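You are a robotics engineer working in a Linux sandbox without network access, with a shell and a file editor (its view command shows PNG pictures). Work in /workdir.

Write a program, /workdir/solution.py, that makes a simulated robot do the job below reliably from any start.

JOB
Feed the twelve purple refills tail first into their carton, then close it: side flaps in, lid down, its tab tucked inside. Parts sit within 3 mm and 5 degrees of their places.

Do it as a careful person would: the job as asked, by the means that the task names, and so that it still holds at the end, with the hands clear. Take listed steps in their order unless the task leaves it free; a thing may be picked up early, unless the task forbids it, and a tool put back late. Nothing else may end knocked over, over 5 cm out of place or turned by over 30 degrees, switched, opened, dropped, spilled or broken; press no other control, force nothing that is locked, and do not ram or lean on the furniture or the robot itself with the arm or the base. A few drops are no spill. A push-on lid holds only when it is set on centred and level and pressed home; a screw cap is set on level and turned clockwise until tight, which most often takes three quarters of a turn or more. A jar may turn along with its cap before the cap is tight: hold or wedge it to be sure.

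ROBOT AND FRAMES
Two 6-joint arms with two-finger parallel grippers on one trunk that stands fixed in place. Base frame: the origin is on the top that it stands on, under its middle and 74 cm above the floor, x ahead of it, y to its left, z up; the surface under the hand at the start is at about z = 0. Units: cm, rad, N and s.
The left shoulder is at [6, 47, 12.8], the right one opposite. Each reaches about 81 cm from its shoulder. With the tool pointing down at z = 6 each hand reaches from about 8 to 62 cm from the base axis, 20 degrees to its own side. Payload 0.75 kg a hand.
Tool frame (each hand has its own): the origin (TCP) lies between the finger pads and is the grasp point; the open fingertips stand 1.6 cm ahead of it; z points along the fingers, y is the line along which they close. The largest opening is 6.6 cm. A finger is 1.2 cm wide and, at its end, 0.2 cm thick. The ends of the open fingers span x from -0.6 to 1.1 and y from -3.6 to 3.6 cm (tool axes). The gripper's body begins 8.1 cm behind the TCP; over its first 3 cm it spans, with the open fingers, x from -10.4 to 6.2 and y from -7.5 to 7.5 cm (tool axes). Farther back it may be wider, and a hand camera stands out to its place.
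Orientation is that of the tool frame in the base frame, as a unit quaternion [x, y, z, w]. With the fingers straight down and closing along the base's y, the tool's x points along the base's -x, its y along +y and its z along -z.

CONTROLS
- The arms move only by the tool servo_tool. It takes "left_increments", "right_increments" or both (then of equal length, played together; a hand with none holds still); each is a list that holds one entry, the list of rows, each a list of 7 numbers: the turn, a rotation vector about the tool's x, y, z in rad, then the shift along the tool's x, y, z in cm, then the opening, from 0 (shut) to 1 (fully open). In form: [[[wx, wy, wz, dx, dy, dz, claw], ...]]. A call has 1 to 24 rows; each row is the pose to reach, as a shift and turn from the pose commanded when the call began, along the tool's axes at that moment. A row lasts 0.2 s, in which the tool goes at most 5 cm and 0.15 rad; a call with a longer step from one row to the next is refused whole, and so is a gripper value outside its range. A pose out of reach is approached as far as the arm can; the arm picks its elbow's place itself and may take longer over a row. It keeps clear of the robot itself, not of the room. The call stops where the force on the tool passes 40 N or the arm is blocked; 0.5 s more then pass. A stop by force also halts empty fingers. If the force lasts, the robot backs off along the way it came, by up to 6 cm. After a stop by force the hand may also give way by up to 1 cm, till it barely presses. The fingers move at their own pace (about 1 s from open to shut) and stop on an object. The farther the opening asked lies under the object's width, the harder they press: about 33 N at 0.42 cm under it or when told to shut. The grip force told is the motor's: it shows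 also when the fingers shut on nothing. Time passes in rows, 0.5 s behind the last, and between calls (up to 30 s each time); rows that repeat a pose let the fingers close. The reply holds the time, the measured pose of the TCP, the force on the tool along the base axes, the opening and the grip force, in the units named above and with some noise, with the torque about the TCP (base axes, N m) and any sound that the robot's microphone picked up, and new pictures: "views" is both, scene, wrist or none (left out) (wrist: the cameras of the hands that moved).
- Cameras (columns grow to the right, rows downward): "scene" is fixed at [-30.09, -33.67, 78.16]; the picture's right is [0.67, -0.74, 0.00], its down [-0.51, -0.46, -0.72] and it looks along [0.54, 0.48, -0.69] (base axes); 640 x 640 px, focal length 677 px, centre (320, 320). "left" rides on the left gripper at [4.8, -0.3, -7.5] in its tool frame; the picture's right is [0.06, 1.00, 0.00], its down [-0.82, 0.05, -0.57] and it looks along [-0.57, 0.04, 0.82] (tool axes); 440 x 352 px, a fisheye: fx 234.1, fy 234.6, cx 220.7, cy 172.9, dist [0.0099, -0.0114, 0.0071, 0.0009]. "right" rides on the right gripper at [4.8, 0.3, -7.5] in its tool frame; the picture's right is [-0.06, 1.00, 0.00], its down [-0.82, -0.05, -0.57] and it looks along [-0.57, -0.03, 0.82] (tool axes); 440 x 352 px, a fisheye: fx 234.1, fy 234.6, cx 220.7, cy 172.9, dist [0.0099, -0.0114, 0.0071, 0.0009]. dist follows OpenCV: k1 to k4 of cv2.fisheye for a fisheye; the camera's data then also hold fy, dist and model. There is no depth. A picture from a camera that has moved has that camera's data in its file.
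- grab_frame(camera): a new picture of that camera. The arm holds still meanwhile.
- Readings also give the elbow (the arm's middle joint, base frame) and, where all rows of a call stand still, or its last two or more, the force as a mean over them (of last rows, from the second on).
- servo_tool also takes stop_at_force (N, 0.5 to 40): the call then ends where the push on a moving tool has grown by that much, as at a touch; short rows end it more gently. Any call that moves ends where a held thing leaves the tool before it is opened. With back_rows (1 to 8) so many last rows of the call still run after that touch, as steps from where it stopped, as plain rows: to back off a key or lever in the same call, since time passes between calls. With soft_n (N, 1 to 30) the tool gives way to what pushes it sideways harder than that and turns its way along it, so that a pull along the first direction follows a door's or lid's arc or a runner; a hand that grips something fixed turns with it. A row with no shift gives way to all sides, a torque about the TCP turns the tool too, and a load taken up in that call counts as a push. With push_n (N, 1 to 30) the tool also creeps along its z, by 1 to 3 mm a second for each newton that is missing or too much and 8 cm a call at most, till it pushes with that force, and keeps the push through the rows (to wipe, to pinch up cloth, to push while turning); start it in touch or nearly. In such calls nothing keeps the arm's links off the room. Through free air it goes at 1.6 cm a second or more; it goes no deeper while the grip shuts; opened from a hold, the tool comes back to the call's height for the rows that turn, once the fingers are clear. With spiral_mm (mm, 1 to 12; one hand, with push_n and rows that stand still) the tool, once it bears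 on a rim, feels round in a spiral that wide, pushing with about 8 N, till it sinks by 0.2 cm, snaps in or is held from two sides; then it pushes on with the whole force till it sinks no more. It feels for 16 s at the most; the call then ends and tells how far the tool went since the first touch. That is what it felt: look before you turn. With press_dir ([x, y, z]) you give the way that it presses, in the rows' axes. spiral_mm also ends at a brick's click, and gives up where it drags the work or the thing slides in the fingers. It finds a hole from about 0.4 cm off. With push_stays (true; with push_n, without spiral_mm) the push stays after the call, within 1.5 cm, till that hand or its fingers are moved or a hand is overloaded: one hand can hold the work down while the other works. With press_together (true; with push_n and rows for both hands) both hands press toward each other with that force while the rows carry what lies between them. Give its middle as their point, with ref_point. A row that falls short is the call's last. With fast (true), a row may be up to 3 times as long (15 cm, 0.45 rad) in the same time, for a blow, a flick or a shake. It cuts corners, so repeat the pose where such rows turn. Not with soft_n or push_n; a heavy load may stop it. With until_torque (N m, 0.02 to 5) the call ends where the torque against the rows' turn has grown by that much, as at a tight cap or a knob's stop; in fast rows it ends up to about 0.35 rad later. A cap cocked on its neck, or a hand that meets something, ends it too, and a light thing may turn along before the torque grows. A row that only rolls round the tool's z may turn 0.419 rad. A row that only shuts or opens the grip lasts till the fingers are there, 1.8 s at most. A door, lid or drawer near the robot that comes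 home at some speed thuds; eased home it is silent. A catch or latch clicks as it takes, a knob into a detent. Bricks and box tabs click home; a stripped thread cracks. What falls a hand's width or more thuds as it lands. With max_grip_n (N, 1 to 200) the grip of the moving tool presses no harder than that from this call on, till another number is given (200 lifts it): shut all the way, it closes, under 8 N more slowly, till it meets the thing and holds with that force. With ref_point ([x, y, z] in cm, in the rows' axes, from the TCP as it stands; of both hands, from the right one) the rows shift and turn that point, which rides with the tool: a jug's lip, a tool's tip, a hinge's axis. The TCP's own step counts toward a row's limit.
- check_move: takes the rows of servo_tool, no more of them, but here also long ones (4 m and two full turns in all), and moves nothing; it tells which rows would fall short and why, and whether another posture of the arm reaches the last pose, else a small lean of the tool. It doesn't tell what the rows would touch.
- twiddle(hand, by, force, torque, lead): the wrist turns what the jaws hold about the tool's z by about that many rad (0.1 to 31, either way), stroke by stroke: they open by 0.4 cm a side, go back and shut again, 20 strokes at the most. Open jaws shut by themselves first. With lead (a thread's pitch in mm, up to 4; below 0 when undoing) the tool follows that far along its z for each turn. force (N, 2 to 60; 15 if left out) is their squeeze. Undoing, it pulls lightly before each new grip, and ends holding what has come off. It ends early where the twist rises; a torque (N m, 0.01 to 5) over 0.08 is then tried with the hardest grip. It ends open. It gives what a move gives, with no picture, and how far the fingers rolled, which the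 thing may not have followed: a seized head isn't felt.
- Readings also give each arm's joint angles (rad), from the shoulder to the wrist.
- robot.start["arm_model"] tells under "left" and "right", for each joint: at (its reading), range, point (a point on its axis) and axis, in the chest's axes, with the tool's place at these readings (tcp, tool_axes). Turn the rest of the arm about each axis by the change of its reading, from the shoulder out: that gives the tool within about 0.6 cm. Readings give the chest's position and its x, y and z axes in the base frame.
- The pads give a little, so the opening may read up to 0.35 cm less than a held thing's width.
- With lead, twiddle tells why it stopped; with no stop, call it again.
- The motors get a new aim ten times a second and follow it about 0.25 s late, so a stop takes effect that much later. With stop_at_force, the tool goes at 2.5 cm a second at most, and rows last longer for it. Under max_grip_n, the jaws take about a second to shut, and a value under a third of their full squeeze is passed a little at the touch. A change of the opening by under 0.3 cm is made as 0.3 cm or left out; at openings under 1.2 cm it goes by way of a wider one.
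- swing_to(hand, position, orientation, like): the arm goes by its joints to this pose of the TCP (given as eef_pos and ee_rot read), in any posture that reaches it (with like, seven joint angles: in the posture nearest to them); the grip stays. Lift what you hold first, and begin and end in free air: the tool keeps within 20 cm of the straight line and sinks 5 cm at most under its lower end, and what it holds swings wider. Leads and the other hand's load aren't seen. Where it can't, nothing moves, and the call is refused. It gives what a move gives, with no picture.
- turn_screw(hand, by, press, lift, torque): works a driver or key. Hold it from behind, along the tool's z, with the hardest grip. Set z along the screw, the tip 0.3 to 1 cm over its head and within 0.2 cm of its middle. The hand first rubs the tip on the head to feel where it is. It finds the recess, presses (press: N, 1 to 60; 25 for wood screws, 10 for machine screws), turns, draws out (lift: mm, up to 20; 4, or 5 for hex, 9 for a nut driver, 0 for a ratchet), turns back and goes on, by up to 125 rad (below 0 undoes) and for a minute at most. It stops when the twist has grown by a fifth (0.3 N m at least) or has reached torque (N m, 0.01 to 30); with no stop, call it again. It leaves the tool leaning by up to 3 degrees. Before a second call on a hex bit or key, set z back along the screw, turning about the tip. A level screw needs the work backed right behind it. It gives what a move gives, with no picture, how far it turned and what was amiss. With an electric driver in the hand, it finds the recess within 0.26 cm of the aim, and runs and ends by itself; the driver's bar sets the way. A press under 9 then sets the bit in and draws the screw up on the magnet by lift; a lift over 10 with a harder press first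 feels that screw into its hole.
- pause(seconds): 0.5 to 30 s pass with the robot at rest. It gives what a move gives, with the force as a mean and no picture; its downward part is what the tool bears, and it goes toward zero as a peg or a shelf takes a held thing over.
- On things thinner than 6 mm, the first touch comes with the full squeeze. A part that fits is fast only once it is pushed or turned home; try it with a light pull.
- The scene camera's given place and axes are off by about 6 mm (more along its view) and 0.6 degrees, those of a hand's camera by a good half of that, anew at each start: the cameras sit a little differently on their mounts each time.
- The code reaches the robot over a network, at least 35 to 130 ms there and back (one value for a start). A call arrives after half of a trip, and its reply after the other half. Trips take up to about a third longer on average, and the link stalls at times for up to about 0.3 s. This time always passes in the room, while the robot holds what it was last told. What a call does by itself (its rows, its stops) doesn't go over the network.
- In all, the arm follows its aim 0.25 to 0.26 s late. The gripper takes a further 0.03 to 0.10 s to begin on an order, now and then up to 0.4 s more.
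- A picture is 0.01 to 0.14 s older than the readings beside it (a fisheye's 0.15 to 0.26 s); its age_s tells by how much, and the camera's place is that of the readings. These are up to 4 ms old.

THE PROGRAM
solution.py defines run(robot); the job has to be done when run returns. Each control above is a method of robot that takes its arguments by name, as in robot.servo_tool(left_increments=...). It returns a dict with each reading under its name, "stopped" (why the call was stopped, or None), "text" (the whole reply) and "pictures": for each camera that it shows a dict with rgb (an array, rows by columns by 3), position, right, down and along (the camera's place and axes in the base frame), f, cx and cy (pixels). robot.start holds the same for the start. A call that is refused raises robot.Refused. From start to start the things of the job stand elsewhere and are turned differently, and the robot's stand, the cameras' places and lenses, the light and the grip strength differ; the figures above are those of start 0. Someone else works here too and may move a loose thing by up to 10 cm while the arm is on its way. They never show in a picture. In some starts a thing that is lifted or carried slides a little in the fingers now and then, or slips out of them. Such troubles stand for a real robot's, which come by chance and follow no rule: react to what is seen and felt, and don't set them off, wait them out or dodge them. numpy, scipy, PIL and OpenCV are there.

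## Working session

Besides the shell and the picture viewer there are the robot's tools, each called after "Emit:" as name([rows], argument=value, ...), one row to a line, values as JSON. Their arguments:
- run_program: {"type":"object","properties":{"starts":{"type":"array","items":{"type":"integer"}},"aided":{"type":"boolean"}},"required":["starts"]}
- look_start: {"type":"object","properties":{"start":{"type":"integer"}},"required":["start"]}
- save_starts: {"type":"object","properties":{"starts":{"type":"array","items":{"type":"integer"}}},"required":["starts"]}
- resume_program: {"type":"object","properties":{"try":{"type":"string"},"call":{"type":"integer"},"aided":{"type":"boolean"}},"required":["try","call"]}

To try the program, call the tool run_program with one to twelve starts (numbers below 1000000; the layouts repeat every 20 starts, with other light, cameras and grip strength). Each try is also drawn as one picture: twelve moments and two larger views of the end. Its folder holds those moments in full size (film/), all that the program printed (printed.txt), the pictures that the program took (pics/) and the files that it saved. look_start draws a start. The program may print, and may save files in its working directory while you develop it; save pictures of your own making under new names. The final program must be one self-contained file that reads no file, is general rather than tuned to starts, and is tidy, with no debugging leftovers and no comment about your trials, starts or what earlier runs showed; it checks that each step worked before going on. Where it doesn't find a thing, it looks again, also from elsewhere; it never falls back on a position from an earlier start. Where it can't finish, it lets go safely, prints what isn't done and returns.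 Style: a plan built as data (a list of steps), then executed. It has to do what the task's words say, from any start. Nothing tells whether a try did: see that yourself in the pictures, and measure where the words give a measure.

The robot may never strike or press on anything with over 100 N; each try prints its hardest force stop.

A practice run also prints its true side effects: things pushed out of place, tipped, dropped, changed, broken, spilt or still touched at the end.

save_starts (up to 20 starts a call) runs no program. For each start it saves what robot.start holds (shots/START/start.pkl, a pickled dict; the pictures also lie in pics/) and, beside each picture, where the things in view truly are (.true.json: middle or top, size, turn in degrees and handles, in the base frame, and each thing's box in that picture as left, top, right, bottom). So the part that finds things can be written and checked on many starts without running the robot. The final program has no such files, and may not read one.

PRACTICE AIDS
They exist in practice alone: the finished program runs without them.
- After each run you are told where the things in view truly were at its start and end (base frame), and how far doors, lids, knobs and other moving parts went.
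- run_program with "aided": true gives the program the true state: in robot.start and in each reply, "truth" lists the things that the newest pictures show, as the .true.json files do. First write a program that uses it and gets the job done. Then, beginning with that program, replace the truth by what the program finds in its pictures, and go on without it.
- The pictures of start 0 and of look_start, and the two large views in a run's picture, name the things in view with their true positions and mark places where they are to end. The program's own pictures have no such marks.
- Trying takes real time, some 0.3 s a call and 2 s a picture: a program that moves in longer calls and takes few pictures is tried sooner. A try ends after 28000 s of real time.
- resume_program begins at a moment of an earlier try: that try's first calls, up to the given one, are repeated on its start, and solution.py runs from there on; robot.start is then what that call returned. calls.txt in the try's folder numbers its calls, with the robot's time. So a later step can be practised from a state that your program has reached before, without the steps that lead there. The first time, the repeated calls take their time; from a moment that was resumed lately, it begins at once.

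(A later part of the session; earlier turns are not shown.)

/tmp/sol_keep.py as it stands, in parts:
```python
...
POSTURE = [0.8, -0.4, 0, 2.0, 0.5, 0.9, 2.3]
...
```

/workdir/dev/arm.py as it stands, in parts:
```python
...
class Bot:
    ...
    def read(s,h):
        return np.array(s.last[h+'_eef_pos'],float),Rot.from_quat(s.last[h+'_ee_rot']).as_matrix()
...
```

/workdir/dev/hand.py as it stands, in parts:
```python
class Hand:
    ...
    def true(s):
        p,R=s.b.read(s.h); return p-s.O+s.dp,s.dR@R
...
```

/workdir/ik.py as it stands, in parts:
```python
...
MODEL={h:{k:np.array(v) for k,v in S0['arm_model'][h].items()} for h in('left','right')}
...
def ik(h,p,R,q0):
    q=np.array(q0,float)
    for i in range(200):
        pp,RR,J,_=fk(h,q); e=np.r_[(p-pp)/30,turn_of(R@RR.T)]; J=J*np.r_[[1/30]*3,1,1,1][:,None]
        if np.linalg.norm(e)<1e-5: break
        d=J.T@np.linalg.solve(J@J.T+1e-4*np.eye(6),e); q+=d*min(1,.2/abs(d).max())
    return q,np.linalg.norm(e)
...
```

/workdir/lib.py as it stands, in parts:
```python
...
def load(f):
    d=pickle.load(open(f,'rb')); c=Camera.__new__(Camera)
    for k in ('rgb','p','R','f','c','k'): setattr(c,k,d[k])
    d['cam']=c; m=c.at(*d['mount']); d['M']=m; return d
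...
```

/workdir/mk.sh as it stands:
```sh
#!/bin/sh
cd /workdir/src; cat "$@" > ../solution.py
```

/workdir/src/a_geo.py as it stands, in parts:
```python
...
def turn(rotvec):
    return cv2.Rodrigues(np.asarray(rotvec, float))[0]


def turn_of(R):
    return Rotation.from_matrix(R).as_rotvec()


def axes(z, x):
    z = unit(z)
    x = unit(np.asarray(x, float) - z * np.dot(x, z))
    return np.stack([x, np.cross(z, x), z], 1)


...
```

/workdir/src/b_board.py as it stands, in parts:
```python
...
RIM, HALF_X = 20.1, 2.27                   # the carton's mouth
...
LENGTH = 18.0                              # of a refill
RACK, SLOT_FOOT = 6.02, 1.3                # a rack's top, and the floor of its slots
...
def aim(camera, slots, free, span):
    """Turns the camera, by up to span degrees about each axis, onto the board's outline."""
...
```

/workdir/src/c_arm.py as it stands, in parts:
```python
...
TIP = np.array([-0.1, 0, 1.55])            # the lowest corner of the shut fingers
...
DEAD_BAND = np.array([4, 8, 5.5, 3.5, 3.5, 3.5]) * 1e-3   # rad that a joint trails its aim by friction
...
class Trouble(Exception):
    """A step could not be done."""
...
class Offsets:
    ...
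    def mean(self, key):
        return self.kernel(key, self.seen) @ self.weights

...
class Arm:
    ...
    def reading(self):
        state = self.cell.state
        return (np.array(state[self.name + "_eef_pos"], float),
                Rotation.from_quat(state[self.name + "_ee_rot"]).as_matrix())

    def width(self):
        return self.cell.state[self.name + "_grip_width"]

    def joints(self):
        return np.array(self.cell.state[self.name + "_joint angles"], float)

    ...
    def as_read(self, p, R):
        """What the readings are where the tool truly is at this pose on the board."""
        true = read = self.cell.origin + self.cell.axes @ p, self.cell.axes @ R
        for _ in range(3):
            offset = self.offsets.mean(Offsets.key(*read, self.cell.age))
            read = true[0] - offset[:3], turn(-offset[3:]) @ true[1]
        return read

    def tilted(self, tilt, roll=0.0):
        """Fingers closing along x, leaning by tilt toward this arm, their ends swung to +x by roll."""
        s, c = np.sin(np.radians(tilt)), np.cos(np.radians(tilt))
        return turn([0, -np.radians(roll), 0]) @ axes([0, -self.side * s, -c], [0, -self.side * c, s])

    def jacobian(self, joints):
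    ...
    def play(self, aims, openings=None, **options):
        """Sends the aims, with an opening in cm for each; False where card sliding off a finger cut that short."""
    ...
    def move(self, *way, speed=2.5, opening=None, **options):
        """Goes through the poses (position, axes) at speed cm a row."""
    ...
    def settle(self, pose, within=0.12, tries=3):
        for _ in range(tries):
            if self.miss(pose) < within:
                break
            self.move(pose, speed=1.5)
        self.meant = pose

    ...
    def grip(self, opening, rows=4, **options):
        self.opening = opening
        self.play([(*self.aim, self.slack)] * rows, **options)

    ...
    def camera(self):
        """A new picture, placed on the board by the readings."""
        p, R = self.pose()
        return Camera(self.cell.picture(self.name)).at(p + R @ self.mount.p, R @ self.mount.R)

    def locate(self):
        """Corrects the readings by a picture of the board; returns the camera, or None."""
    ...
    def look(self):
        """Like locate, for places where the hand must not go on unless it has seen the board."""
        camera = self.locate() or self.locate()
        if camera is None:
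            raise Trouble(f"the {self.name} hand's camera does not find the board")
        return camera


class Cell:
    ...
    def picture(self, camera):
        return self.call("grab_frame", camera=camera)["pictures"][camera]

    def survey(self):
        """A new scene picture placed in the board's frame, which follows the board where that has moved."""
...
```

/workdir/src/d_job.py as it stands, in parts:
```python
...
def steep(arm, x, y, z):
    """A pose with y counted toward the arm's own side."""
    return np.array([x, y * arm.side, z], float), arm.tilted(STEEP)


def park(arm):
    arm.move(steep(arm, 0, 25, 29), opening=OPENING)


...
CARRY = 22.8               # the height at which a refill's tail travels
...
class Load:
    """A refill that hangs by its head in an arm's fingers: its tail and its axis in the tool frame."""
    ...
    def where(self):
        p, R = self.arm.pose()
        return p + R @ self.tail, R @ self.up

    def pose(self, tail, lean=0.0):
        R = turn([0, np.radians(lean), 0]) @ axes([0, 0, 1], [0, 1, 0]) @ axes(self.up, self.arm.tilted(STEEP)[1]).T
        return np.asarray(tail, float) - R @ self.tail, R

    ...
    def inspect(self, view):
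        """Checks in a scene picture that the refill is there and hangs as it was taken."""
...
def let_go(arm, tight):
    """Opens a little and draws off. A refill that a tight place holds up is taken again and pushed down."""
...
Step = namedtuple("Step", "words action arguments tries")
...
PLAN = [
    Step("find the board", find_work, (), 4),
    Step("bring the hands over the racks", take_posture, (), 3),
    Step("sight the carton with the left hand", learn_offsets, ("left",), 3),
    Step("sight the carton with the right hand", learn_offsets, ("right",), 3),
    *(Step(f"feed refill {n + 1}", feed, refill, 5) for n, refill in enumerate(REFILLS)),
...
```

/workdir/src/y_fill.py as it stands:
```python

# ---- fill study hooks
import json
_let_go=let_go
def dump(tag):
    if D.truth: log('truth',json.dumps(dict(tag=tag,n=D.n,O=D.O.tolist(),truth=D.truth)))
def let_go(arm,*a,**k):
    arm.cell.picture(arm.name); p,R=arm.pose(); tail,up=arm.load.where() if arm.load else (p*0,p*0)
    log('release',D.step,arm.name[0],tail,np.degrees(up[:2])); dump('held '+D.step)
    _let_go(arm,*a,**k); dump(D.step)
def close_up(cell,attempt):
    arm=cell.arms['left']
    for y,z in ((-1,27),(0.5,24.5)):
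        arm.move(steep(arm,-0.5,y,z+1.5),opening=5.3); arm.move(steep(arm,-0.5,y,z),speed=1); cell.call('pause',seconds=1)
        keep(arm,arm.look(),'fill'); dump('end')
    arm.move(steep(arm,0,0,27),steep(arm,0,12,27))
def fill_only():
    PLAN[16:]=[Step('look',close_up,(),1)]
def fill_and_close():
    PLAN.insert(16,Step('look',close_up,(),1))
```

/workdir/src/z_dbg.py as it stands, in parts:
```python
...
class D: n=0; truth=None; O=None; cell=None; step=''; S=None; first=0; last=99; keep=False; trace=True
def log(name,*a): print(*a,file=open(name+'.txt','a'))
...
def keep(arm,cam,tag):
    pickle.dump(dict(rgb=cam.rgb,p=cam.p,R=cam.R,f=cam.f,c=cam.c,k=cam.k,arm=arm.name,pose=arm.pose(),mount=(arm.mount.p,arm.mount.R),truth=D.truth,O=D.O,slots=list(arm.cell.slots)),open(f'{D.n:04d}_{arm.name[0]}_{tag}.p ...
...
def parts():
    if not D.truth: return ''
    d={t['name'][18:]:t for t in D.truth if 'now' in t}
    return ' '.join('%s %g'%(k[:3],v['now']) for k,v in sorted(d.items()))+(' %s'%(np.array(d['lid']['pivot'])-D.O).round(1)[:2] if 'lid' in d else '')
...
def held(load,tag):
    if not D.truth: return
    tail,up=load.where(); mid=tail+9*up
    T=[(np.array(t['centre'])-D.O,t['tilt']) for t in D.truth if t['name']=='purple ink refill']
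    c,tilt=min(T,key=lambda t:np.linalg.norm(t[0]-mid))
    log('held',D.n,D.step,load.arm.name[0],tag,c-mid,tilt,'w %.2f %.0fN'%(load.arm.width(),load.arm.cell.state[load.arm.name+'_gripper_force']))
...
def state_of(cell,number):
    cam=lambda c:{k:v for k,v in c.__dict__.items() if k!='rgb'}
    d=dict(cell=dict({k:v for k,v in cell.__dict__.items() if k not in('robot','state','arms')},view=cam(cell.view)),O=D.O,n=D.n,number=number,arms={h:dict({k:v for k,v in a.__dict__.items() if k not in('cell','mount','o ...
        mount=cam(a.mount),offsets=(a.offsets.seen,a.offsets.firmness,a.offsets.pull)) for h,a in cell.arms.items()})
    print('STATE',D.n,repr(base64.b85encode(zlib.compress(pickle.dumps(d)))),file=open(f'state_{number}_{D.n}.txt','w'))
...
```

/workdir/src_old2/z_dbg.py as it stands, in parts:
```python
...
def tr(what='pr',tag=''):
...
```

Emit:
run_program(starts=[1021], aided=true)

```text
start 1021: the program ran to its end; ended at 103 s after 74 calls; force stops 0; side effects: none; picture: runs/107_start1021/film.png
truly, at the start (base frame, cm): purple ink refill middle [14.8, 14.0, 10.3], turned 180.0 degrees; purple ink refill middle [22.8, 14.0, 10.3], turned 180.0 degrees; purple ink refill middle [14.8, 18.5, 10.3], turned 180.0 degrees; purple ink refill middle [22.8, 18.5, 10.3], turned 180.0 degrees; purple ink refill middle [14.8, 23.0, 10.3], turned 180.0 degrees; purple ink refill middle [22.8, 23.0, 10.3], turned 180.0 degrees; purple ink refill middle [14.8, -13.0, 10.3], turned 180.0 degrees; purple ink refill middle [22.8, -13.0, 10.3], turned 180.0 degrees; purple ink refill middle [14.8, -17.5, 10.3], turned 180.0 degrees; purple ink refill middle [22.8, -17.5, 10.3], turned 180.0 degrees; purple ink refill middle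 [14.8, -22.0, 10.3], turned 180.0 degrees; purple ink refill middle [22.8, -22.0, 10.3], turned 180.0 degrees; purple ink carton tuck tab middle [23.4, 0.5, 24.1], turned to 12.0 degrees (shut 100.0, open 0.0); purple ink carton lid middle [22.0, 0.5, 21.7], turned to 122.0 degrees (shut 0.0, open 150.0); purple ink carton left flap middle [19.0, 3.6, 21.1], turned to 112.0 degrees (shut 0.0, open 140.0); purple ink carton right flap middle [19.0, -2.7, 21.0], turned to 118.0 degrees (shut 0.0, open 140.0)
truly, at the end (base frame, cm): purple ink refill middle [14.8, 14.0, 10.3], turned 180.0 degrees; purple ink refill middle [22.8, 14.0, 10.3], turned 180.0 degrees; purple ink refill middle [14.8, 18.5, 10.3], turned 180.0 degrees; purple ink refill middle [22.8, 18.5, 10.3], turned 180.0 degrees; purple ink refill middle [14.8, 23.0, 10.3], turned 180.0 degrees; purple ink refill middle [22.8, 23.0, 10.3], turned 180.0 degrees; purple ink refill middle [14.8, -13.0, 10.3], turned 180.0 degrees; purple ink refill middle [22.8, -13.0, 10.3], turned 180.0 degrees; purple ink refill middle [14.8, -17.5, 10.3], turned 180.0 degrees; purple ink refill middle [22.8, -17.5, 10.3], turned 180.0 degrees; purple ink refill middle [14.8, -22.0, 10.3], turned 180.0 degrees; purple ink refill middle [22.8, -22.0, 10.3], turned 180.0 degrees; purple ink carton right flap middle [19.0, -2.7, 21.0], turned to 118.0 degrees (shut 0.0, open 140.0); purple ink carton left flap middle [19.0, 3.6, 21.1], turned to 112.0 degrees (shut 0.0, open 140.0); purple ink carton tuck tab middle [23.4, 0.5, 24.1], turned to 12.0 degrees (shut 100.0, open 0.0); purple ink carton lid middle [22.0, 0.5, 21.7], turned to 122.0 degrees (shut 0.0, open 150.0)
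truly, parts that move: purple ink carton tuck tab turns from 100 (shut) to 0 (open) degrees: 12 at the start, 12 to 12 on the way, 12 at the end; purple ink carton lid turns from 0 (shut) to 150 (open) degrees: 122 at the start, 122 to 122 on the way, 122 at the end; purple ink carton left flap turns from 0 (shut) to 140 (open) degrees: 112 at the start, 112 to 112 on the way, 112 at the end; purple ink carton right flap turns from 0 (shut) to 140 (open) degrees: 118 at the start, 118 to 118 on the way, 118 at the end
Done: twelve refills are in the carton, and it is closed.
lef 112 lid 122 rig 118 tuc 12 [2.1 0. ]
```

```bash
cd /workdir; cat runs/107*/all.txt
```

```text
slack [-1 -1  1  1 -1 -1]
l hold 0.0 [0 2 0 0 0] [ 0. -1.  2.  0.  0.  0.]
l hold 0.0 [1 2 0 1 0] [0. 0. 0. 0. 0. 0.]
l hold 0.0 [0 1 0 0 0] [0. 0. 0. 0. 0. 0.]
l hold 0.0 [0 0 0 0 0] [ 0.  0.  0.  0. -2.  0.]
l pause [0 4 0 0 0] [ 0. -2.  2.  0.  0.  0.]
slack [-1  1  1  1 -1 -1]
l hold 0.0 [ 3  4 -4  1 -4] [0. 0. 1. 0. 0. 0.]
l hold 0.0 [ 3  3 -4  3 -4] [-2.  0.  0.  0. -2.  0.]
l hold 0.0 [ 0  0 -2  0 -2] [0. 2. 0. 0. 0. 0.]
l hold 0.0 [ 1  0 -2  1 -2] [0. 0. 2. 0. 0. 0.]
l pause [-3  1 -6 -1 -6] [0. 0. 0. 0. 0. 0.]
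slack [-1  1  1  1 -1 -1]
l hold 0.5 [ 1  1 -3  1 -3] [0. 0. 2. 0. 0. 0.]
l hold 0.5 [ 2 -2 -3  2 -3] [0. 0. 0. 0. 0. 0.]
l hold 0.5 [ 0  1 -1  1 -1] [0. 0. 0. 0. 0. 0.]
l hold 0.5 [ 0  0 -1  0 -1] [0. 0. 0. 0. 0. 0.]
l pause [ 2  8 -3  1 -3] [0. 0. 1. 0. 0. 0.]
slack [-1  1  1  1 -1 -1]
l hold 0.5 [-1  3 -3  1 -3] [0. 0. 0. 0. 0. 0.]
l hold 0.5 [-2 -1 -2 -2 -2] [-2.  0.  2.  0.  0.  0.]
l hold 0.5 [ 0  0 -1  0 -1] [0. 0. 0. 0. 0. 0.]
l hold 0.5 [ 0  1 -2  0 -2] [ 0.  0.  0.  0. -2.  0.]
l pause [ 4  3 -5  4 -5] [ 0.  0.  2.  0.  0. -1.]
slack [-1  1  1  1 -1 -1]
l hold 1.0 [-1  3 -3  1 -3] [-1.  0.  0.  0.  2.  0.]
l hold 1.0 [ 0  1 -2  0 -2] [0. 0. 0. 0. 0. 0.]
l hold 1.0 [ 3  0 -1  3 -1] [0. 0. 0. 0. 0. 0.]
l hold 1.0 [ 0  0 -1  0 -1] [0. 0. 2. 0. 0. 0.]
l pause [ 3  3 -2  1 -2] [ 0.  2.  0.  0.  0. -1.]
slack [-1  1  1  1 -1 -1]
l hold 1.0 [-1  2 -4  1 -4] [0. 0. 0. 0. 0. 0.]
l hold 1.0 [ 0  0 -3  0 -3] [-2.  0.  0.  0.  0.  0.]
l hold 1.0 [ 1  1 -2  1 -2] [0. 0. 2. 0. 0. 0.]
l hold 1.0 [ 0  0 -2  0 -2] [0. 0. 0. 0. 0. 0.]
l pause [ 3  3 -6  3 -6] [0. 0. 0. 0. 0. 0.]
slack [-1 -1  1  1 -1 -1]
l hold 1.3 [0 2 0 1 0] [0. 0. 0. 0. 0. 0.]
l hold 1.3 [0 2 0 0 0] [0. 0. 0. 0. 0. 0.]
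l hold 1.3 [1 1 0 1 0] [ 0. -2.  2.  0.  0.  0.]
l hold 1.3 [0 0 0 0 0] [ 0.  0.  0.  0.  0. -2.]
l pause [2 2 1 2 1] [-2.  0.  0.  0. -2.  0.]
slack [-1  1  1  1 -1 -1]
l hold 1.3 [ 0  1 -3  1 -3] [ 0.  0.  2.  0.  0. -1.]
l hold 1.3 [ 2  3 -2  2 -2] [ 0.  0.  0.  0. -2.  0.]
l hold 1.3 [ 0  6 -1  0 -1] [0. 0. 0. 0. 0. 0.]
l hold 1.3 [ 1  0 -1  1 -1] [0. 0. 1. 0. 0. 0.]
l pause [-1 -1 -3  1 -3] [-2.  0.  0.  0.  0.  0.]
```

```bash
cd /workdir; cat runs/106*1021/printed.txt | cut -c1-200 | head; grep -n "" runs/106*1021/calls.txt | sed -n 1,3p | cut -c1-200; grep -A12 "^.* 7 " runs/106*1021/ob.txt | head -0; cat runs/106*1021/ob.txt | cut -c1-120 | sed -n 20,45p; grep "refill 7" runs/106*1021/locate.txt
```

```text
feed refill 10: the refill's tail has caught at the mouth
feed refill 10: the refill's tail has caught at the mouth
feed refill 10: the refill's tail has caught at the mouth
Not done: feed refill 10; feed refill 11; feed refill 12; look
lef 128 lid 128.1 rig 129.4 tuc 12 [2.1 0. ]
1:1 0.1 s grab_frame
2:2 2.9 s servo_tool
3:3 4.4 s servo_tool
204 5 1.9 1.4 0.4 | 1.7 0.9  [ 2.  -0.1]
227   held 1.9 1.4 0.8/2 | 1.7 1.1/1 0.2
230   open 1.9 1.4 0.8/2 | 1.7 1.1/1 0.2
234 6 1.9 1.4 0.8/2 | 1.7 1.1/1 0.1 c 12 [2. 0.]
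258   held 1.9 1.4 0.8/2 -0.3 | 1.7 1.1/1 0.1
261   open 1.9 1.4 0.8/2 -0.2 | 1.7 1.1/1 0.1
265 7 1.9 1.4 0.8/2 -0.2 | 1.7 1.1/1 0.1 c 12 [2. 0.]
288   held 1.9 1.4 0.8/1 0.0/1 | 1.7 1.1/1 0.3 -0.4
291   open 1.9 1.4 0.8/1 0.1/1 | 1.7 1.1/1 0.5/2 -0.3
295 8 1.9 1.4 0.8/1 0.0 | 1.7 1.1/1 0.5/2 -0.3 c 12 [2. 0.]
316   held 1.9 1.4 0.8/1 0.0 -1.0 | 1.7 1.1/1 0.5/1 -0.3
320   held 1.9 1.4 0.7/1 0.0 -0.9 | 1.7 1.0/1 0.5/1 -0.3
322   held 1.9 1.4 0.7/1 0.0 -1.1 | 1.7 1.0/1 0.5/1 -0.3
325   open 1.5/3 1.0/3 0.4/2 -0.1/1 -1.0 | 1.3/3 0.7/2 0.1/1 -0.4
329 9 0.7/8 0.1/8 -0.5/7 -1.0/6 -1.6/4 | 0.4/8 -0.2/7 -0.7/6 -1.2/5  [ 2.1 -0.1]
[239] l feed refill 7  [ 3.96 18.55 22.18] jump [-0.07 -0.02  0.01] [-0.2  0.2 -0.1]
[242] l feed refill 7  [ 3.99 18.75 19.27] jump [ 0.02  0.02 -0.02] [ 0.1 -0.1  0.1]
[249] l feed refill 7  [-1.13 -0.29 39.67] jump [ 0.01 -0.01  0.01] [-0. -0.  0.]
[258] l feed refill 7  [-0.3  -0.49 20.22] jump [ 0.   -0.01  0.  ] [-0.  0.  0.]
[265] l feed refill 7  [-0.24 -0.12 26.58] jump [0.   0.01 0.  ] [ 0. -0. -0.]
```

```bash
cd /workdir; for d in runs/106*; do grep mouth $d/held.txt | cut -c1-100; done; grep -n "servo" runs/106*1021/calls.txt | awk -F' ' '$1~/:(25[6-9]|26[0-3]|32[0-6])$/' 
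```

```text
41 feed refill 1 l mouth [ 0.03 -0.1  -0.08] 90 w 0.06 34N
79 feed refill 2 r mouth [ 0.04  0.08 -0.24] 89 w 0.06 33N
115 feed refill 3 l mouth [ 0.08 -0.12 -0.15] 90 w 0.06 32N
145 feed refill 4 r mouth [ 0.06  0.12 -0.22] 89 w 0.06 33N
188 feed refill 5 l mouth [ 0.05 -0.07 -0.12] 90 w 0.06 33N
220 feed refill 6 r mouth [ 0.02  0.09 -0.18] 89 w 0.06 33N
249 feed refill 7 l mouth [ 0.01 -0.12 -0.04] 90 w 0.06 33N
281 feed refill 8 r mouth [ 0.04 -0.02 -0.15] 89 w 0.06 32N
309 feed refill 9 l mouth [-0.04 -0.07 -0.07] 90 w 0.06 33N
345 feed refill 10 r mouth [-0.05  0.03 -0.08] 89 w 0.09 33N
353 feed refill 10 r mouth [-0.02 -0.11 -0.08] 90 w 0.09 33N
363 feed refill 10 r mouth [-0.06 -0.2  -0.06] 90 w 0.09 33N
44 feed refill 1 l mouth [-0.1  -0.12 -0.15] 90 w 0.07 33N
83 feed refill 2 r mouth [-0.04  0.15 -0.11] 90 w 0.04 33N
118 feed refill 3 l mouth [-0.03 -0.11 -0.17] 90 w 0.07 33N
147 feed refill 4 r mouth [-0.03  0.03 -0.16] 90 w 0.05 33N
180 feed refill 5 l mouth [-0.07 -0.06 -0.25] 90 w 0.07 33N
212 feed refill 6 r mouth [-0.09  0.03 -0.12] 90 w 0.05 33N
247 feed refill 7 l mouth [-0.01 -0.13 -0.15] 90 w 0.07 32N
276 feed refill 8 r mouth [-0.1   0.05 -0.05] 90 w 0.05 33N
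310 feed refill 9 l mouth [ 0.01 -0.03 -0.14] 90 w 0.05 33N
342 feed refill 10 r mouth [-0.12  0.11 -0.15] 89 w 0.07 34N
375 feed refill 11 l mouth [ 0.   -0.1  -0.16] 90 w 0.04 33N
404 feed refill 12 r mouth [-0.14 -0.03 -0.35] 90 w 0.05 33N
415 feed refill 12 r mouth [-0.18 -0.14 -0.29] 90 w 0.05 33N
424 feed refill 12 r mouth [-0.14 -0.29 -0.24] 90 w 0.05 33N
256:256 355.3 s servo_tool
257:257 357.3 s servo_tool
260:260 359.1 s servo_tool
262:262 360.9 s servo_tool
263:263 362.3 s servo_tool
321:321 443.9 s servo_tool
324:324 445.7 s servo_tool
326:326 447.6 s servo_tool
```

```bash
cd /workdir; cat > src/e77.py <<'EOF'
def lag(arm):
    p,R=arm.reading(); return np.linalg.solve(arm.jacobian(arm.joints()),np.r_[arm.aim[0]-p,turn_of(arm.aim[1]@R.T)])
def shift(arm,dq,rows=1):
    d=arm.jacobian(arm.joints())@dq
    arm.play([(arm.aim[0]+d[:3]*(i+1)/rows,turn(d[3:]*(i+1)/rows)@arm.aim[1],arm.slack) for i in range(rows)])
def probe(cell,attempt,hand):
    arm=cell.arms[hand]
    base=steep(arm,-.5,-.6,25); base=(base[0],arm.tilted(32))
    arm.move((base[0]+[-1,0,4.5],base[1])); arm.move(base,speed=1)
    for j in (0,4,5,3):
        log('all',hand,'joint',j,'lag',(lag(arm)*1000).round(1))
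        for s,n in ((1,14),(-1,22),(1,8)):
            out=[]
            for i in range(n):
                shift(arm,np.eye(6)[j]*s*.0015); out.append(lag(arm)[j]*1000)
            log('all','  ',s,' '.join('%.1f'%v for v in out))
    log('all','lag',(lag(arm)*1000).round(1))
    park(arm)
PLAN[2:]=[Step('probe',probe,('left',),1),Step('probe',probe,('right',),1)]
EOF
./mk.sh a_geo.py b_board.py c_arm.py d_job.py z_dbg.py e77.py
```

```text
(no output)
```

Emit:
run_program(starts=[1021], aided=true)

```text
start 1021: the program ran to its end; ended at 306 s after 375 calls; force stops 0; side effects: none; picture: runs/108_start1021/film.png
truly, at the start (base frame, cm): purple ink refill middle [14.8, 14.0, 10.3], turned 180.0 degrees; purple ink refill middle [22.8, 14.0, 10.3], turned 180.0 degrees; purple ink refill middle [14.8, 18.5, 10.3], turned 180.0 degrees; purple ink refill middle [22.8, 18.5, 10.3], turned 180.0 degrees; purple ink refill middle [14.8, 23.0, 10.3], turned 180.0 degrees; purple ink refill middle [22.8, 23.0, 10.3], turned 180.0 degrees; purple ink refill middle [14.8, -13.0, 10.3], turned 180.0 degrees; purple ink refill middle [22.8, -13.0, 10.3], turned 180.0 degrees; purple ink refill middle [14.8, -17.5, 10.3], turned 180.0 degrees; purple ink refill middle [22.8, -17.5, 10.3], turned 180.0 degrees; purple ink refill middle [14.8, -22.0, 10.3], turned 180.0 degrees; purple ink refill middle [22.8, -22.0, 10.3], turned 180.0 degrees; purple ink carton tuck tab middle [23.4, 0.5, 24.1], turned to 12.0 degrees (shut 100.0, open 0.0); purple ink carton lid middle [22.0, 0.5, 21.7], turned to 122.0 degrees (shut 0.0, open 150.0); purple ink carton left flap middle [19.0, 3.6, 21.1], turned to 112.0 degrees (shut 0.0, open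 140.0); purple ink carton right flap middle [19.0, -2.7, 21.0], turned to 118.0 degrees (shut 0.0, open 140.0)
truly, at the end (base frame, cm): purple ink refill middle [14.8, 14.0, 10.3], turned 180.0 degrees; purple ink refill middle [22.8, 14.0, 10.3], turned 180.0 degrees; purple ink refill middle [14.8, 18.5, 10.3], turned 180.0 degrees; purple ink refill middle [22.8, 18.5, 10.3], turned 180.0 degrees; purple ink refill middle [14.8, 23.0, 10.3], turned 180.0 degrees; purple ink refill middle [22.8, 23.0, 10.3], turned 180.0 degrees; purple ink refill middle [14.8, -13.0, 10.3], turned 180.0 degrees; purple ink refill middle [22.8, -13.0, 10.3], turned 180.0 degrees; purple ink refill middle [14.8, -17.5, 10.3], turned 180.0 degrees; purple ink refill middle [22.8, -17.5, 10.3], turned 180.0 degrees; purple ink refill middle [14.8, -22.0, 10.3], turned 180.0 degrees; purple ink refill middle [22.8, -22.0, 10.3], turned 180.0 degrees; purple ink carton right flap middle [19.0, -2.7, 21.0], turned to 118.0 degrees (shut 0.0, open 140.0); purple ink carton left flap middle [19.0, 3.6, 21.1], turned to 112.0 degrees (shut 0.0, open 140.0); purple ink carton tuck tab middle [23.4, 0.5, 24.1], turned to 12.0 degrees (shut 100.0, open 0.0); purple ink carton lid middle [22.0, 0.5, 21.7], turned to 122.0 degrees (shut 0.0, open 150.0)
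truly, parts that move: purple ink carton tuck tab turns from 100 (shut) to 0 (open) degrees: 12 at the start, 12 to 12 on the way, 12 at the end; purple ink carton lid turns from 0 (shut) to 150 (open) degrees: 122 at the start, 122 to 122 on the way, 122 at the end; purple ink carton left flap turns from 0 (shut) to 140 (open) degrees: 112 at the start, 112 to 112 on the way, 112 at the end; purple ink carton right flap turns from 0 (shut) to 140 (open) degrees: 118 at the start, 118 to 118 on the way, 118 at the end
Done: twelve refills are in the carton, and it is closed.
lef 112 lid 122 rig 118 tuc 12 [2.1 0. ]
```

```bash
cd /workdir; cat runs/108*/all.txt
```

```text
left joint 0 lag [ -5.8 -27.6  -0.8   7.   -4.6  -2.8]
   1 -4.3 -2.7 -1.0 0.5 1.1 1.5 2.8 5.3 6.5 6.6 7.9 6.8 7.5 7.1
   -1 5.0 3.3 1.4 0.2 -1.0 -2.5 -2.4 -3.5 -3.6 -3.4 -3.4 -4.1 -5.0 -4.5 -4.5 -4.6 -4.5 -4.1 -4.6 -3.0 -3.5 -3.2
   1 -0.6 0.9 1.4 2.9 4.6 5.3 5.9 4.5
left joint 4 lag [  4.5 -18.1 -10.2  -1.4  -1.    0. ]
   1 0.5 1.7 3.3 -8.0 -7.2 -6.0 -1.4 0.2 1.7 4.1 -3.3 -1.7 -0.5 1.4
   -1 -0.1 -1.4 -3.3 -5.1 -6.3 -8.6 0.9 -0.5 -2.0 -3.4 -5.3 -4.5 -2.9 -4.4 -5.9 -7.3 -9.2 -11.4 -12.9 -4.4 -3.0 -4.5
   1 -4.1 -2.6 -1.1 0.5 3.9 -1.5 1.3 4.2
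left joint 5 lag [ -0.1 -14.4 -10.5   1.9   4.2  -1.1]
   1 0.5 -1.7 -0.0 1.7 3.4 1.5 3.1 5.0 4.7 3.6 5.1 6.5 8.1 -0.6
   -1 -2.0 -3.5 -5.1 -6.8 -8.3 0.5 -0.8 -2.3 -3.8 -3.3 -4.5 -6.0 -3.5 -5.1 -6.6 -8.1 -10.1 -3.5 -3.1 -4.6 -6.0 -7.5
   1 -5.9 -4.4 -2.8 -1.3 0.3 1.9 4.0 6.0
left joint 3 lag [ -0.  -12.7 -11.1  -3.6  -0.2   6. ]
   1 -2.1 -0.6 0.9 0.7 2.2 2.8 1.8 3.3 4.8 6.6 8.2 5.1 6.6 4.7
   -1 3.2 1.8 -2.2 -3.6 -0.0 -1.5 -3.0 -4.5 -2.2 -3.7 -5.2 0.8 -0.7 -2.2 3.8 2.2 0.7 -0.8 3.0 1.5 0.0 -0.3
   1 1.2 2.5 4.2 4.8 3.9 5.6 7.1 6.5
lag [ -0.3 -14.2  -7.7   6.5  -3.6   1. ]
right joint 0 lag [ -6.2 -30.2   2.1   3.6  -8.3 -10. ]
   1 -4.7 -3.2 -1.3 -0.1 1.6 2.8 4.8 5.5 7.5 8.5 9.7 7.5 9.0 8.6
   -1 6.8 5.4 3.2 2.8 0.7 -0.7 -1.8 -3.5 -4.8 -6.2 -5.9 -3.5 -3.5 -4.8 -4.4 -5.9 -6.7 -7.9 -6.0 -6.9 -7.3 -8.2
   1 -6.4 -4.9 -3.3 -1.7 -0.1 0.8 2.9 4.4
right joint 4 lag [  4.4 -19.2  -7.1   2.8   1.    3.2]
   1 2.6 3.1 0.3 1.9 -3.7 -2.1 -0.4 0.9 2.4 5.1 -6.4 -2.0 -0.4 1.2
   -1 -0.7 -2.2 -3.6 -5.1 -4.3 -7.9 -9.9 -4.8 -3.6 -4.7 -6.6 -8.3 -10.2 -3.8 -5.5 -7.0 -9.0 -10.8 -11.7 -13.2 -0.2 -1.7
   1 -0.1 1.4 2.9 -6.2 -4.7 -3.2 -1.7 -0.0
right joint 5 lag [ -0.4 -17.2  -5.2   7.1  -0.   -3.4]
   1 -2.3 -0.8 0.6 2.1 3.4 4.9 1.5 3.0 6.8 8.3 9.8 6.0 3.8 5.4
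   -1 3.8 2.2 0.3 -1.2 -2.8 -3.1 -4.7 -6.1 -6.0 -7.8 -9.6 -11.1 -6.7 -8.4 -8.5 -10.3 -11.8 -6.1 -11.9 -13.4 -7.7 -9.5
   1 -8.0 -6.4 -4.9 -3.4 0.4 1.9 3.5 5.1
right joint 3 lag [ -0.5 -16.1  -6.3  -2.6  -2.    5.1]
   1 -1.2 -0.9 2.3 3.8 4.9 6.4 7.9 11.4 13.0 6.9 8.8 10.5 4.7 6.6
   -1 5.0 3.5 2.0 0.5 -1.1 -4.5 4.9 3.4 1.9 0.4 -1.1 -2.6 -0.6 -2.2 4.9 3.0 1.6 0.1 -1.4 0.7 -0.9 -2.4
   1 -0.9 0.6 2.2 3.6 4.8 10.1 3.1 4.5
lag [ -0.7 -15.6  -5.9   4.5  -1.8  -3.3]
```

```bash
cd /workdir; cat > t53.py <<'EOF'
exec(open('/workdir/ik.py').read().split("if __name__")[0])
print(MODEL['left']['range'])
for y0 in (-5,0):
  for tilt in (40,38,36,34,32,30):
    out=[]
    for (x,y,z) in ((-1,2,41),(-1.8,-.3,41),(.7,-.3,41),(-1.8,-.6,40),(.7,-.6,40),(.7,-.6,39),(.7,-.6,38)):
        R=tilted(1,tilt); p=np.array([x,y+y0,z]); q=np.array(POSTURE)*1.
        for t in np.linspace(0,1,8): q,e=ik('left',np.array([0,10,28])*(1-t)+t*p,tilted(1,40+(tilt-40)*t),q)
        m=MODEL['left']['range']; slack=np.minimum(q-m[:,0],m[:,1]-q); slack[2]=9
        out.append('%s j%d %.2f e%.2f'%('ok' if e<1e-3 else 'NO',slack.argmin(),slack.min(),q[3]))
    print(y0,tilt,' | '.join(out))
EOF
python3 t53.py; for s in 0 1 2 3 4 5 6 7; do python3 - <<EOF
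import json,glob
j=json.load(open(glob.glob('/workdir/shots/$s/**/*scene*.true.json',recursive=True)[0]))
j=j if isinstance(j,list) else j.get('things',j)
print($s,[(t['name'][18:],t['now']) for t in j if 'now' in t])
EOF
done
```

```text
[[-3.05  3.05]
 [-1.82  1.22]
 [ 0.    0.  ]
 [ 0.03  3.11]
 [-3.05  3.05]
 [-1.83  2.2 ]
 [-3.05  3.05]]
-5 40 ok j6 0.18 e0.77 | ok j6 0.14 e0.59 | ok j6 0.17 e0.49 | ok j6 0.14 e0.67 | ok j6 0.19 e0.59 | ok j6 0.20 e0.70 | ok j6 0.21 e0.78
-5 38 ok j6 0.17 e0.69 | ok j6 0.12 e0.45 | ok j6 0.14 e0.20 | ok j6 0.13 e0.56 | ok j6 0.17 e0.46 | ok j6 0.19 e0.60 | ok j6 0.20 e0.70
-5 36 ok j6 0.15 e0.59 | NO j6 0.11 e0.37 | NO j6 0.16 e0.35 | ok j6 0.12 e0.41 | NO j3 0.14 e0.17 | ok j6 0.17 e0.47 | ok j6 0.18 e0.60
-5 34 ok j6 0.14 e0.45 | NO j6 0.11 e0.33 | NO j6 0.15 e0.28 | NO j6 0.11 e0.36 | NO j6 0.15 e0.33 | NO j3 0.06 e0.10 | ok j6 0.17 e0.48
-5 32 NO j6 0.12 e0.18 | NO j6 0.10 e0.26 | NO j6 0.14 e0.19 | NO j6 0.11 e0.32 | NO j6 0.15 e0.26 | NO j6 0.16 e0.34 | NO j3 0.13 e0.17
-5 30 NO j6 0.13 e0.34 | NO j6 0.10 e0.17 | NO j3 0.05 e0.08 | NO j6 0.10 e0.24 | NO j3 0.14 e0.17 | NO j6 0.15 e0.27 | NO j6 0.16 e0.35
0 40 ok j6 0.23 e1.06 | ok j6 0.19 e0.96 | ok j6 0.24 e0.91 | ok j6 0.20 e1.01 | ok j6 0.25 e0.96 | ok j6 0.26 e1.02 | ok j6 0.27 e1.08
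0 38 ok j6 0.22 e1.00 | ok j6 0.18 e0.89 | ok j6 0.23 e0.84 | ok j6 0.19 e0.95 | ok j6 0.24 e0.90 | ok j6 0.25 e0.97 | ok j6 0.26 e1.03
0 36 ok j6 0.21 e0.95 | ok j6 0.17 e0.83 | ok j6 0.22 e0.77 | ok j6 0.18 e0.89 | ok j6 0.23 e0.83 | ok j6 0.24 e0.91 | ok j6 0.25 e0.97
0 34 ok j6 0.20 e0.88 | ok j6 0.16 e0.75 | ok j6 0.21 e0.69 | ok j6 0.17 e0.82 | ok j6 0.21 e0.76 | ok j6 0.23 e0.84 | ok j6 0.23 e0.92
0 32 ok j6 0.19 e0.82 | ok j6 0.15 e0.67 | ok j6 0.19 e0.59 | ok j6 0.16 e0.74 | ok j6 0.20 e0.68 | ok j6 0.21 e0.77 | ok j6 0.22 e0.85
0 30 ok j6 0.18 e0.75 | ok j6 0.14 e0.57 | ok j6 0.18 e0.46 | ok j6 0.15 e0.66 | ok j6 0.19 e0.58 | ok j6 0.20 e0.69 | ok j6 0.21 e0.78
0 [('tuck tab', 12.0), ('lid', 122.0), ('right flap', 118.0), ('left flap', 112.0)]
1 [('tuck tab', 12.0), ('lid', 122.0), ('left flap', 112.0), ('right flap', 118.0)]
2 [('tuck tab', 12.0), ('lid', 122.0), ('left flap', 112.0), ('right flap', 118.0)]
3 [('tuck tab', 12.0), ('right flap', 118.0), ('lid', 122.0), ('left flap', 112.0)]
4 [('tuck tab', 12.0), ('left flap', 112.0), ('lid', 122.0), ('right flap', 118.0)]
5 [('tuck tab', 12.0), ('left flap', 112.0), ('lid', 122.0), ('right flap', 118.0)]
6 [('tuck tab', 12.0), ('lid', 122.0), ('right flap', 118.0), ('left flap', 112.0)]
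7 [('tuck tab', 12.0), ('lid', 122.0), ('left flap', 112.0)]
```

```bash
cd /workdir; python3 - <<'EOF'
import json
for d in ('runs/106_start1021','runs/106_start1384'):
    last=None
    for l in open(d+'/truth.txt'):
        j=json.loads(l); P={t['name'][18:]:t['now'] for t in j['truth'] if 'now' in t}
        s=(P.get('left flap'),P.get('right flap'),P.get('lid'))
        if j['tag'].startswith(('held','feed')): print(j['tag'].replace('feed refill ',''),*s,end=' | ')
    print()
EOF
```

```text
held 1 112.0 118.0 130.1 | 1 112.0 118.0 131.3 | held 2 112.0 118.0 130.4 | 2 112.0 118.0 129.7 | held 3 121.6 118.0 129.6 | 3 126.2 118.0 129.9 | held 4 126.2 129.3 129.4 | 4 126.2 129.3 129.5 | held 5 126.2 129.4 129.3 | 5 126.2 129.4 129.3 | held 6 126.2 129.4 129.2 | 6 126.2 129.4 129.1 | held 7 126.2 129.4 129.0 | 7 126.2 129.4 128.9 | held 8 126.2 129.4 128.8 | 8 126.2 129.4 128.8 | held 9 128.0 129.4 128.6 | 9 128.0 129.4 128.4 | 
held 1 112.0 118.0 129.6 | 1 112.0 118.0 128.4 | held 2 112.0 118.0 130.3 | 2 112.0 118.0 130.0 | held 3 121.9 118.0 129.8 | 3 127.3 118.0 129.6 | held 4 127.3 126.0 129.4 | 4 127.3 126.0 129.5 | held 5 127.3 126.0 129.4 | 5 127.3 126.0 129.4 | held 6 127.3 126.0 129.2 | 6 127.3 127.4 129.2 | held 7 127.3 127.4 129.1 | 7 127.5 127.4 129.0 | held 8 127.5 127.4 128.9 | 8 127.5 127.4 128.9 | held 9 127.5 127.4 128.8 | 9 129.7 127.4 128.6 | held 10 129.7 131.0 128.1 | 10 129.7 131.0 128.0 | held 11 129.7 131.0 127.9 | 11 129.7 131.0 127.9 | 
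```

```bash
cd /workdir; cat > src/e78.py <<'EOF'
GRASP=19.35
def pick(arm):
    slot = next((slot for slot in arm.cell.slots if slot[1] * arm.side > 0), None)
    x, y = slot[0], abs(slot[1])
    over, head = steep(arm, x, y + 0.8, 22.3), steep(arm, x, y + 0.8, GRASP)
    arm.move(steep(arm, x, y, 26), over, opening=2.6)
    arm.cell.survey()
    arm.look()
    arm.settle(over, 0.3, 1)
    arm.move(head, speed=1.2)
    arm.settle(head, 0.15, 2)
    arm.look()
    arm.grip(0, 5)
    arm.load = Load(arm, slot)
    p, R = arm.pose()
    arm.load.depth = SLOT_FOOT+LENGTH-(p+R@TIP)[2]
    arm.cell.slots.remove(slot)
    arm.move((p + [0, 0, 6], R), speed=1.2)

def lags(arm):
    p,R=arm.reading(); return np.linalg.solve(arm.jacobian(arm.joints()),np.r_[arm.aim[0]-p,turn_of(arm.aim[1]@R.T)])
def drive(arm,change,slack,rows=1,hold=0):
    """Turns the joints' aims by change; the wrist's aims are kept where friction holds it still."""
    J=arm.jacobian(arm.joints()); slack=np.r_[slack[:4],0,0]
    first=np.r_[(slack-arm.slack)[:4],np.mean(arm.rests,0)-lags(arm)[4:]]
    steps=[J@(first+change*min(1,(i+1)/rows)) for i in range(rows+hold)]
    arm.play([(arm.aim[0]+s[:3],turn(s[3:])@arm.aim[1],slack) for s in steps])
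def motion(arm,point):
    J=arm.jacobian(arm.joints()); A=arm.cell.axes.T
    return np.vstack([A@(J[:3]+np.cross(J[3:].T,arm.reading()[1]@point).T),A@J[3:]])
def gap_to(arm,point,pose):
    (p,R),(pg,Rg)=arm.reading(),arm.as_read(*pose); A=arm.cell.axes.T
    return np.r_[A@(pg+Rg@point-p-R@point),A@turn_of(Rg@R.T)]
def slide(arm,point,pose,speed=1):
    """In the arm's own plane: y, z and the tilt about x."""
    gap=gap_to(arm,point,pose); change=np.zeros(6)
    change[1:4]=np.linalg.solve(motion(arm,point)[1:4,1:4],gap[1:4])
    slack=np.where(abs(change)>.001,DEAD_BAND*np.sign(change),arm.slack)
    drive(arm,change,slack,int(abs(gap[2])/speed)+2,1)
def edge(arm,point,goal,within,tag=''):
    within=np.array(within); js=[0] if len(within)==1 else [0,1,2]; n=len(js); tr=[]
    for i in range(30):
        p,R=arm.pose(); gap=(goal-(p+R@point))[:n]; tr.append(gap)
        if (abs(gap)<within*(1+.03*i)).all(): break
        need=np.linalg.solve(motion(arm,point)[:n,:n],gap*(abs(gap)>within/2)); change=np.zeros(6)
        change[:n]=np.where(abs(need)>.0005,np.sign(need)*np.clip(.6*abs(need),.0009,.012),0)
        slack=np.where(change,DEAD_BAND*np.sign(change),arm.slack)
        drive(arm,change-.4*(slack-arm.slack),slack)
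    log('all','   edge',tag,len(tr)-1,'|'.join(' '.join('%d'%round(-100*v) for v in g) for g in tr))
Goal=namedtuple('Goal','x y z lean')
def pose_of(load,tail,lean):
    p,R=load.pose([0,0,0],lean); T=turn([-np.radians(.3)*load.arm.side,0,0]); return tail+T@p,T@R
def say(load,tag,g):
    arm=load.arm; tail,up=load.where(); off=np.degrees(turn_of(arm.pose()[1]@pose_of(load,tail,g.lean)[1].T))
    log('all',D.n,D.step[12:],arm.name[0],tag,tail,'off',off,'lag',(1000*lags(arm)).round().astype(int))
def enter(load,g,x):
    arm=load.arm; here=load.where()[0]; y=.9*np.sign(g.y)
    arm.move(load.pose([*here[:2], CARRY]))
    arm.move(load.pose([x, np.clip(here[1], -7, 7), CARRY]), load.pose([x, y, CARRY]))
    arm.move(load.pose([x, y, RIM + 1.4]), speed=1)
    view = arm.cell.survey()
    arm.look()
    load.inspect(view)
    if not hasattr(arm,'rests'): arm.rests=[]
    # the orientation that reads as it will at the bottom
    low=pose_of(load,np.array([x,g.y,g.z]),g.lean); want=arm.as_read(*low)[1]
    for i in range(10):
        top=pose_of(load,np.array([x,y,RIM+1.]),g.lean); R=top[1]@arm.as_read(*top)[1].T@want; tail=np.array([x,y,RIM+1.])
        V=turn([0,np.radians(2.2)*(-1)**len(arm.rests),0])@R
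        arm.move((tail+[0,0,.7]-V@load.tail,V),*[(tail+[0,0,.7*t]-turn(t*turn_of(V@R.T))@R@load.tail,turn(t*turn_of(V@R.T))@R) for t in (.66,.33,0)])
        arm.rests.append((lags(arm)-arm.slack)[4:])
        gap=gap_to(arm,load.tail,low); M=motion(arm,load.tail); e=np.degrees(gap[3:]-M[3:,1]*gap[3]/M[3,1])
        log('all','   align',e,load.where()[0]-tail,(1000*arm.rests[-1]).round())
        if abs(e[1])<.2+.02*i and abs(e[2])<.8 and len(arm.rests)>2: break
    slide(arm,load.tail,pose_of(load,np.array([x,y,RIM+.6]),g.lean)); say(load,'top',g)
    arm.locate(); held(load,'top'); edge(arm,load.tail,[x,0,0],[.06],'top')
    slide(arm,load.tail,pose_of(load,np.array([x,y,RIM-2]),g.lean),.5); say(load,'in',g)
    if load.where()[0][2] > RIM - 1.0:
        raise Trouble("the refill's tail has caught at the mouth")
def lower(load,g,x,n):
    arm=load.arm; y=1.12*np.sign(g.y)
    for z in (14,10,6.5,g.z+.35):
        edge(arm,load.tail,[x,0,0],[.07])
        slide(arm,load.tail,pose_of(load,np.array([x,y,z]),g.lean)); say(load,'down',g)
        if z==10: arm.locate(); held(load,'mid'); log('ob',D.n,'  mid',leans())
    arm.locate(); say(load,'located',g); log('ob',D.n,'  down',leans())
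    edge(arm,load.tail,np.array([x,g.y,g.z]),[.15,.07,.15],'yz')
    edge(arm,load.tail,np.array([g.x,g.y,g.z]),[.04,.07,.15],'x'); say(load,'there',g)
    arm.locate(); dump('stroke %s'%D.step[12:]); tail,up=load.where()
    log('creep',D.step[12:],arm.name[0],'go',np.array(g[:3]),tail-g[:3],np.degrees(up[:2]),tail+9*up,'max 0')
    log('ob',D.n,'  held',leans())
def _lg(arm, tight):
    load=arm.load; arm.load = None; before=arm.pose()
    arm.grip(0.46,5)
    p, R = arm.pose(); log('all','   opened',p-before[0],np.degrees(turn_of(R@before[1].T)),arm.width(),'tip',p+R@TIP,'depth %.2f'%load.depth)
    arm.cell.picture(arm.name); log('ob',D.n,'  open',leans())
    slide(arm,TIP,(p+[0,0,2],R),.5); log('all','   lifted',arm.pose()[0]-p)
    arm.move(steep(arm, -.3, 0, 26.5),opening=5.3)
    keep(arm,arm.locate() or arm.camera(),'fill'); log('ob',D.n,D.step[12:],leans(),parts()[-12:])
    arm.move(steep(arm, 0, 12, 27))
_let_go=_lg
def feed(cell, attempt, hand, n):
    arm = cell.arms[hand]; other,=[a for a in cell.arms.values() if a is not arm]
    if abs(other.pose()[0][1]) < 22: park(other)
    if arm.load is None: pick(arm)
    g=goal_of(n,arm.load); x=np.clip(g.x-.45,-1.87+BIAS[hand],.3)
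    enter(arm.load,g,x)
    lower(arm.load,g,x,n)
    let_go(arm, False)
BIAS={'left':-.02,'right':.07}; BIASY={'left':.06,'right':-.06}
XS=[1.45,1.32,1.08,.80,.46,.15,-.18,-.49,-.83,-1.14,-1.47,-1.79]
TIPS=[20.9,20.9]+[19.65]*9+[20.2]; LEANS=[1.8,1.7]+[0]*9+[-.6]
def goal_of(n,load):
    arm=load.arm; top=18-load.depth   # from the tail to the fingertip
    return Goal(XS[n]+BIAS[arm.name],-1.25*arm.side+BIASY[arm.name],TIPS[n]-top,LEANS[n])
PLAN[4:16]=[Step(f"feed refill {n + 1}", feed, (('left','right')[n%2], n), 2) for n in range(12)]
def put_back(arm): pass
def rods():
    T=[(*(np.array(t['centre'])-D.O),t['tilt']) for t in D.truth if t['name']=='purple ink refill']
    return sorted([r for r in T if abs(r[1])<4],key=lambda r:-r[0])
def leans():
    S=rods()
    return ' | '.join(' '.join('%.1f%s'%(r[0],'' if r[3]==90 else '/%d'%abs(90-r[3])) for r in S if r[1]*s>0) for s in (-1,1))
D.trace=False
def carry_out(cell,step,_c=carry_out):
    if step.words in('look','feed refill 11','clear the hands'): state_of(cell,PLAN.index(step)+D.first)
    return _c(cell,step)
fill_only()
EOF
./mk.sh a_geo.py b_board.py c_arm.py d_job.py z_dbg.py y_fill.py e78.py; python3 -c "import ast;ast.parse(open('solution.py').read())"
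```

```text
(no output)
```

Emit:
run_program(starts=[1021], aided=true)

```text
start 1021: the program ran to its end; ended at 110 s after 101 calls; force stops 0; side effects: dozen refill is still touched; picture: runs/109_start1021/film.png
truly, at the start (base frame, cm): purple ink refill middle [14.8, 14.0, 10.3], turned 180.0 degrees; purple ink refill middle [22.8, 14.0, 10.3], turned 180.0 degrees; purple ink refill middle [14.8, 18.5, 10.3], turned 180.0 degrees; purple ink refill middle [22.8, 18.5, 10.3], turned 180.0 degrees; purple ink refill middle [14.8, 23.0, 10.3], turned 180.0 degrees; purple ink refill middle [22.8, 23.0, 10.3], turned 180.0 degrees; purple ink refill middle [14.8, -13.0, 10.3], turned 180.0 degrees; purple ink refill middle [22.8, -13.0, 10.3], turned 180.0 degrees; purple ink refill middle [14.8, -17.5, 10.3], turned 180.0 degrees; purple ink refill middle [22.8, -17.5, 10.3], turned 180.0 degrees; purple ink refill middle [14.8, -22.0, 10.3], turned 180.0 degrees; purple ink refill middle [22.8, -22.0, 10.3], turned 180.0 degrees; purple ink carton tuck tab middle [23.4, 0.5, 24.1], turned to 12.0 degrees (shut 100.0, open 0.0); purple ink carton lid middle [22.0, 0.5, 21.7], turned to 122.0 degrees (shut 0.0, open 150.0); purple ink carton left flap middle [19.0, 3.6, 21.1], turned to 112.0 degrees (shut 0.0, open 140.0); purple ink carton right flap middle [19.0, -2.7, 21.0], turned to 118.0 degrees (shut 0.0, open 140.0)
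truly, at the end (base frame, cm): purple ink refill middle [14.8, 14.0, 10.3], turned 111.0 degrees; purple ink refill middle [22.8, 14.0, 10.3], turned 111.0 degrees; purple ink refill middle [14.8, 18.5, 10.3], turned 113.0 degrees; purple ink refill middle [22.8, 18.5, 10.3], turned 113.0 degrees; purple ink refill middle [9.5, 20.5, 29.3], turned -121.0 degrees; purple ink refill middle [22.8, 23.0, 10.3], turned 116.0 degrees; purple ink refill middle [14.8, -13.0, 10.3], turned 93.0 degrees; purple ink refill middle [22.8, -13.0, 10.3], turned 93.0 degrees; purple ink refill middle [14.8, -17.5, 10.3], turned 90.0 degrees; purple ink refill middle [22.8, -17.5, 10.3], turned 90.0 degrees; purple ink refill middle [14.8, -22.0, 10.3], turned 87.0 degrees; purple ink refill middle [22.8, -22.0, 10.3], turned 87.0 degrees; purple ink carton right flap middle [18.9, -2.7, 21.0], turned to 118.0 degrees (shut 0.0, open 140.0); purple ink carton tuck tab middle [23.1, 0.5, 24.3], turned to 12.0 degrees (shut 100.0, open 0.0); purple ink carton lid middle [21.9, 0.5, 21.8], turned to 117.8 degrees (shut 0.0, open 150.0); purple ink carton left flap middle [18.9, 3.6, 21.0], turned to 117.0 degrees (shut 0.0, open 140.0)
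truly, parts that move: purple ink carton tuck tab turns from 100 (shut) to 0 (open) degrees: 12 at the start, 12 to 12 on the way, 12 at the end; purple ink carton lid turns from 0 (shut) to 150 (open) degrees: 122 at the start, 117.8 to 122 on the way, 117.8 at the end; purple ink carton left flap turns from 0 (shut) to 140 (open) degrees: 112 at the start, 111.8 to 140 on the way, 117 at the end; purple ink carton right flap turns from 0 (shut) to 140 (open) degrees: 118 at the start, 118 to 118 on the way, 118 at the end
feed refill 1: the refill's tail has caught at the mouth
feed refill 1: 171.49530366387435 is not a number from -150 to 150
Not done: feed refill 1; feed refill 2; feed refill 3; feed refill 4; feed refill 5; feed refill 6; feed refill 7; feed refill 8; feed refill 9; feed refill 10; feed refill 11; feed refill 12; look
lef 112 lid 121.9 rig 118 tuc 12 [2.1 0. ]
```

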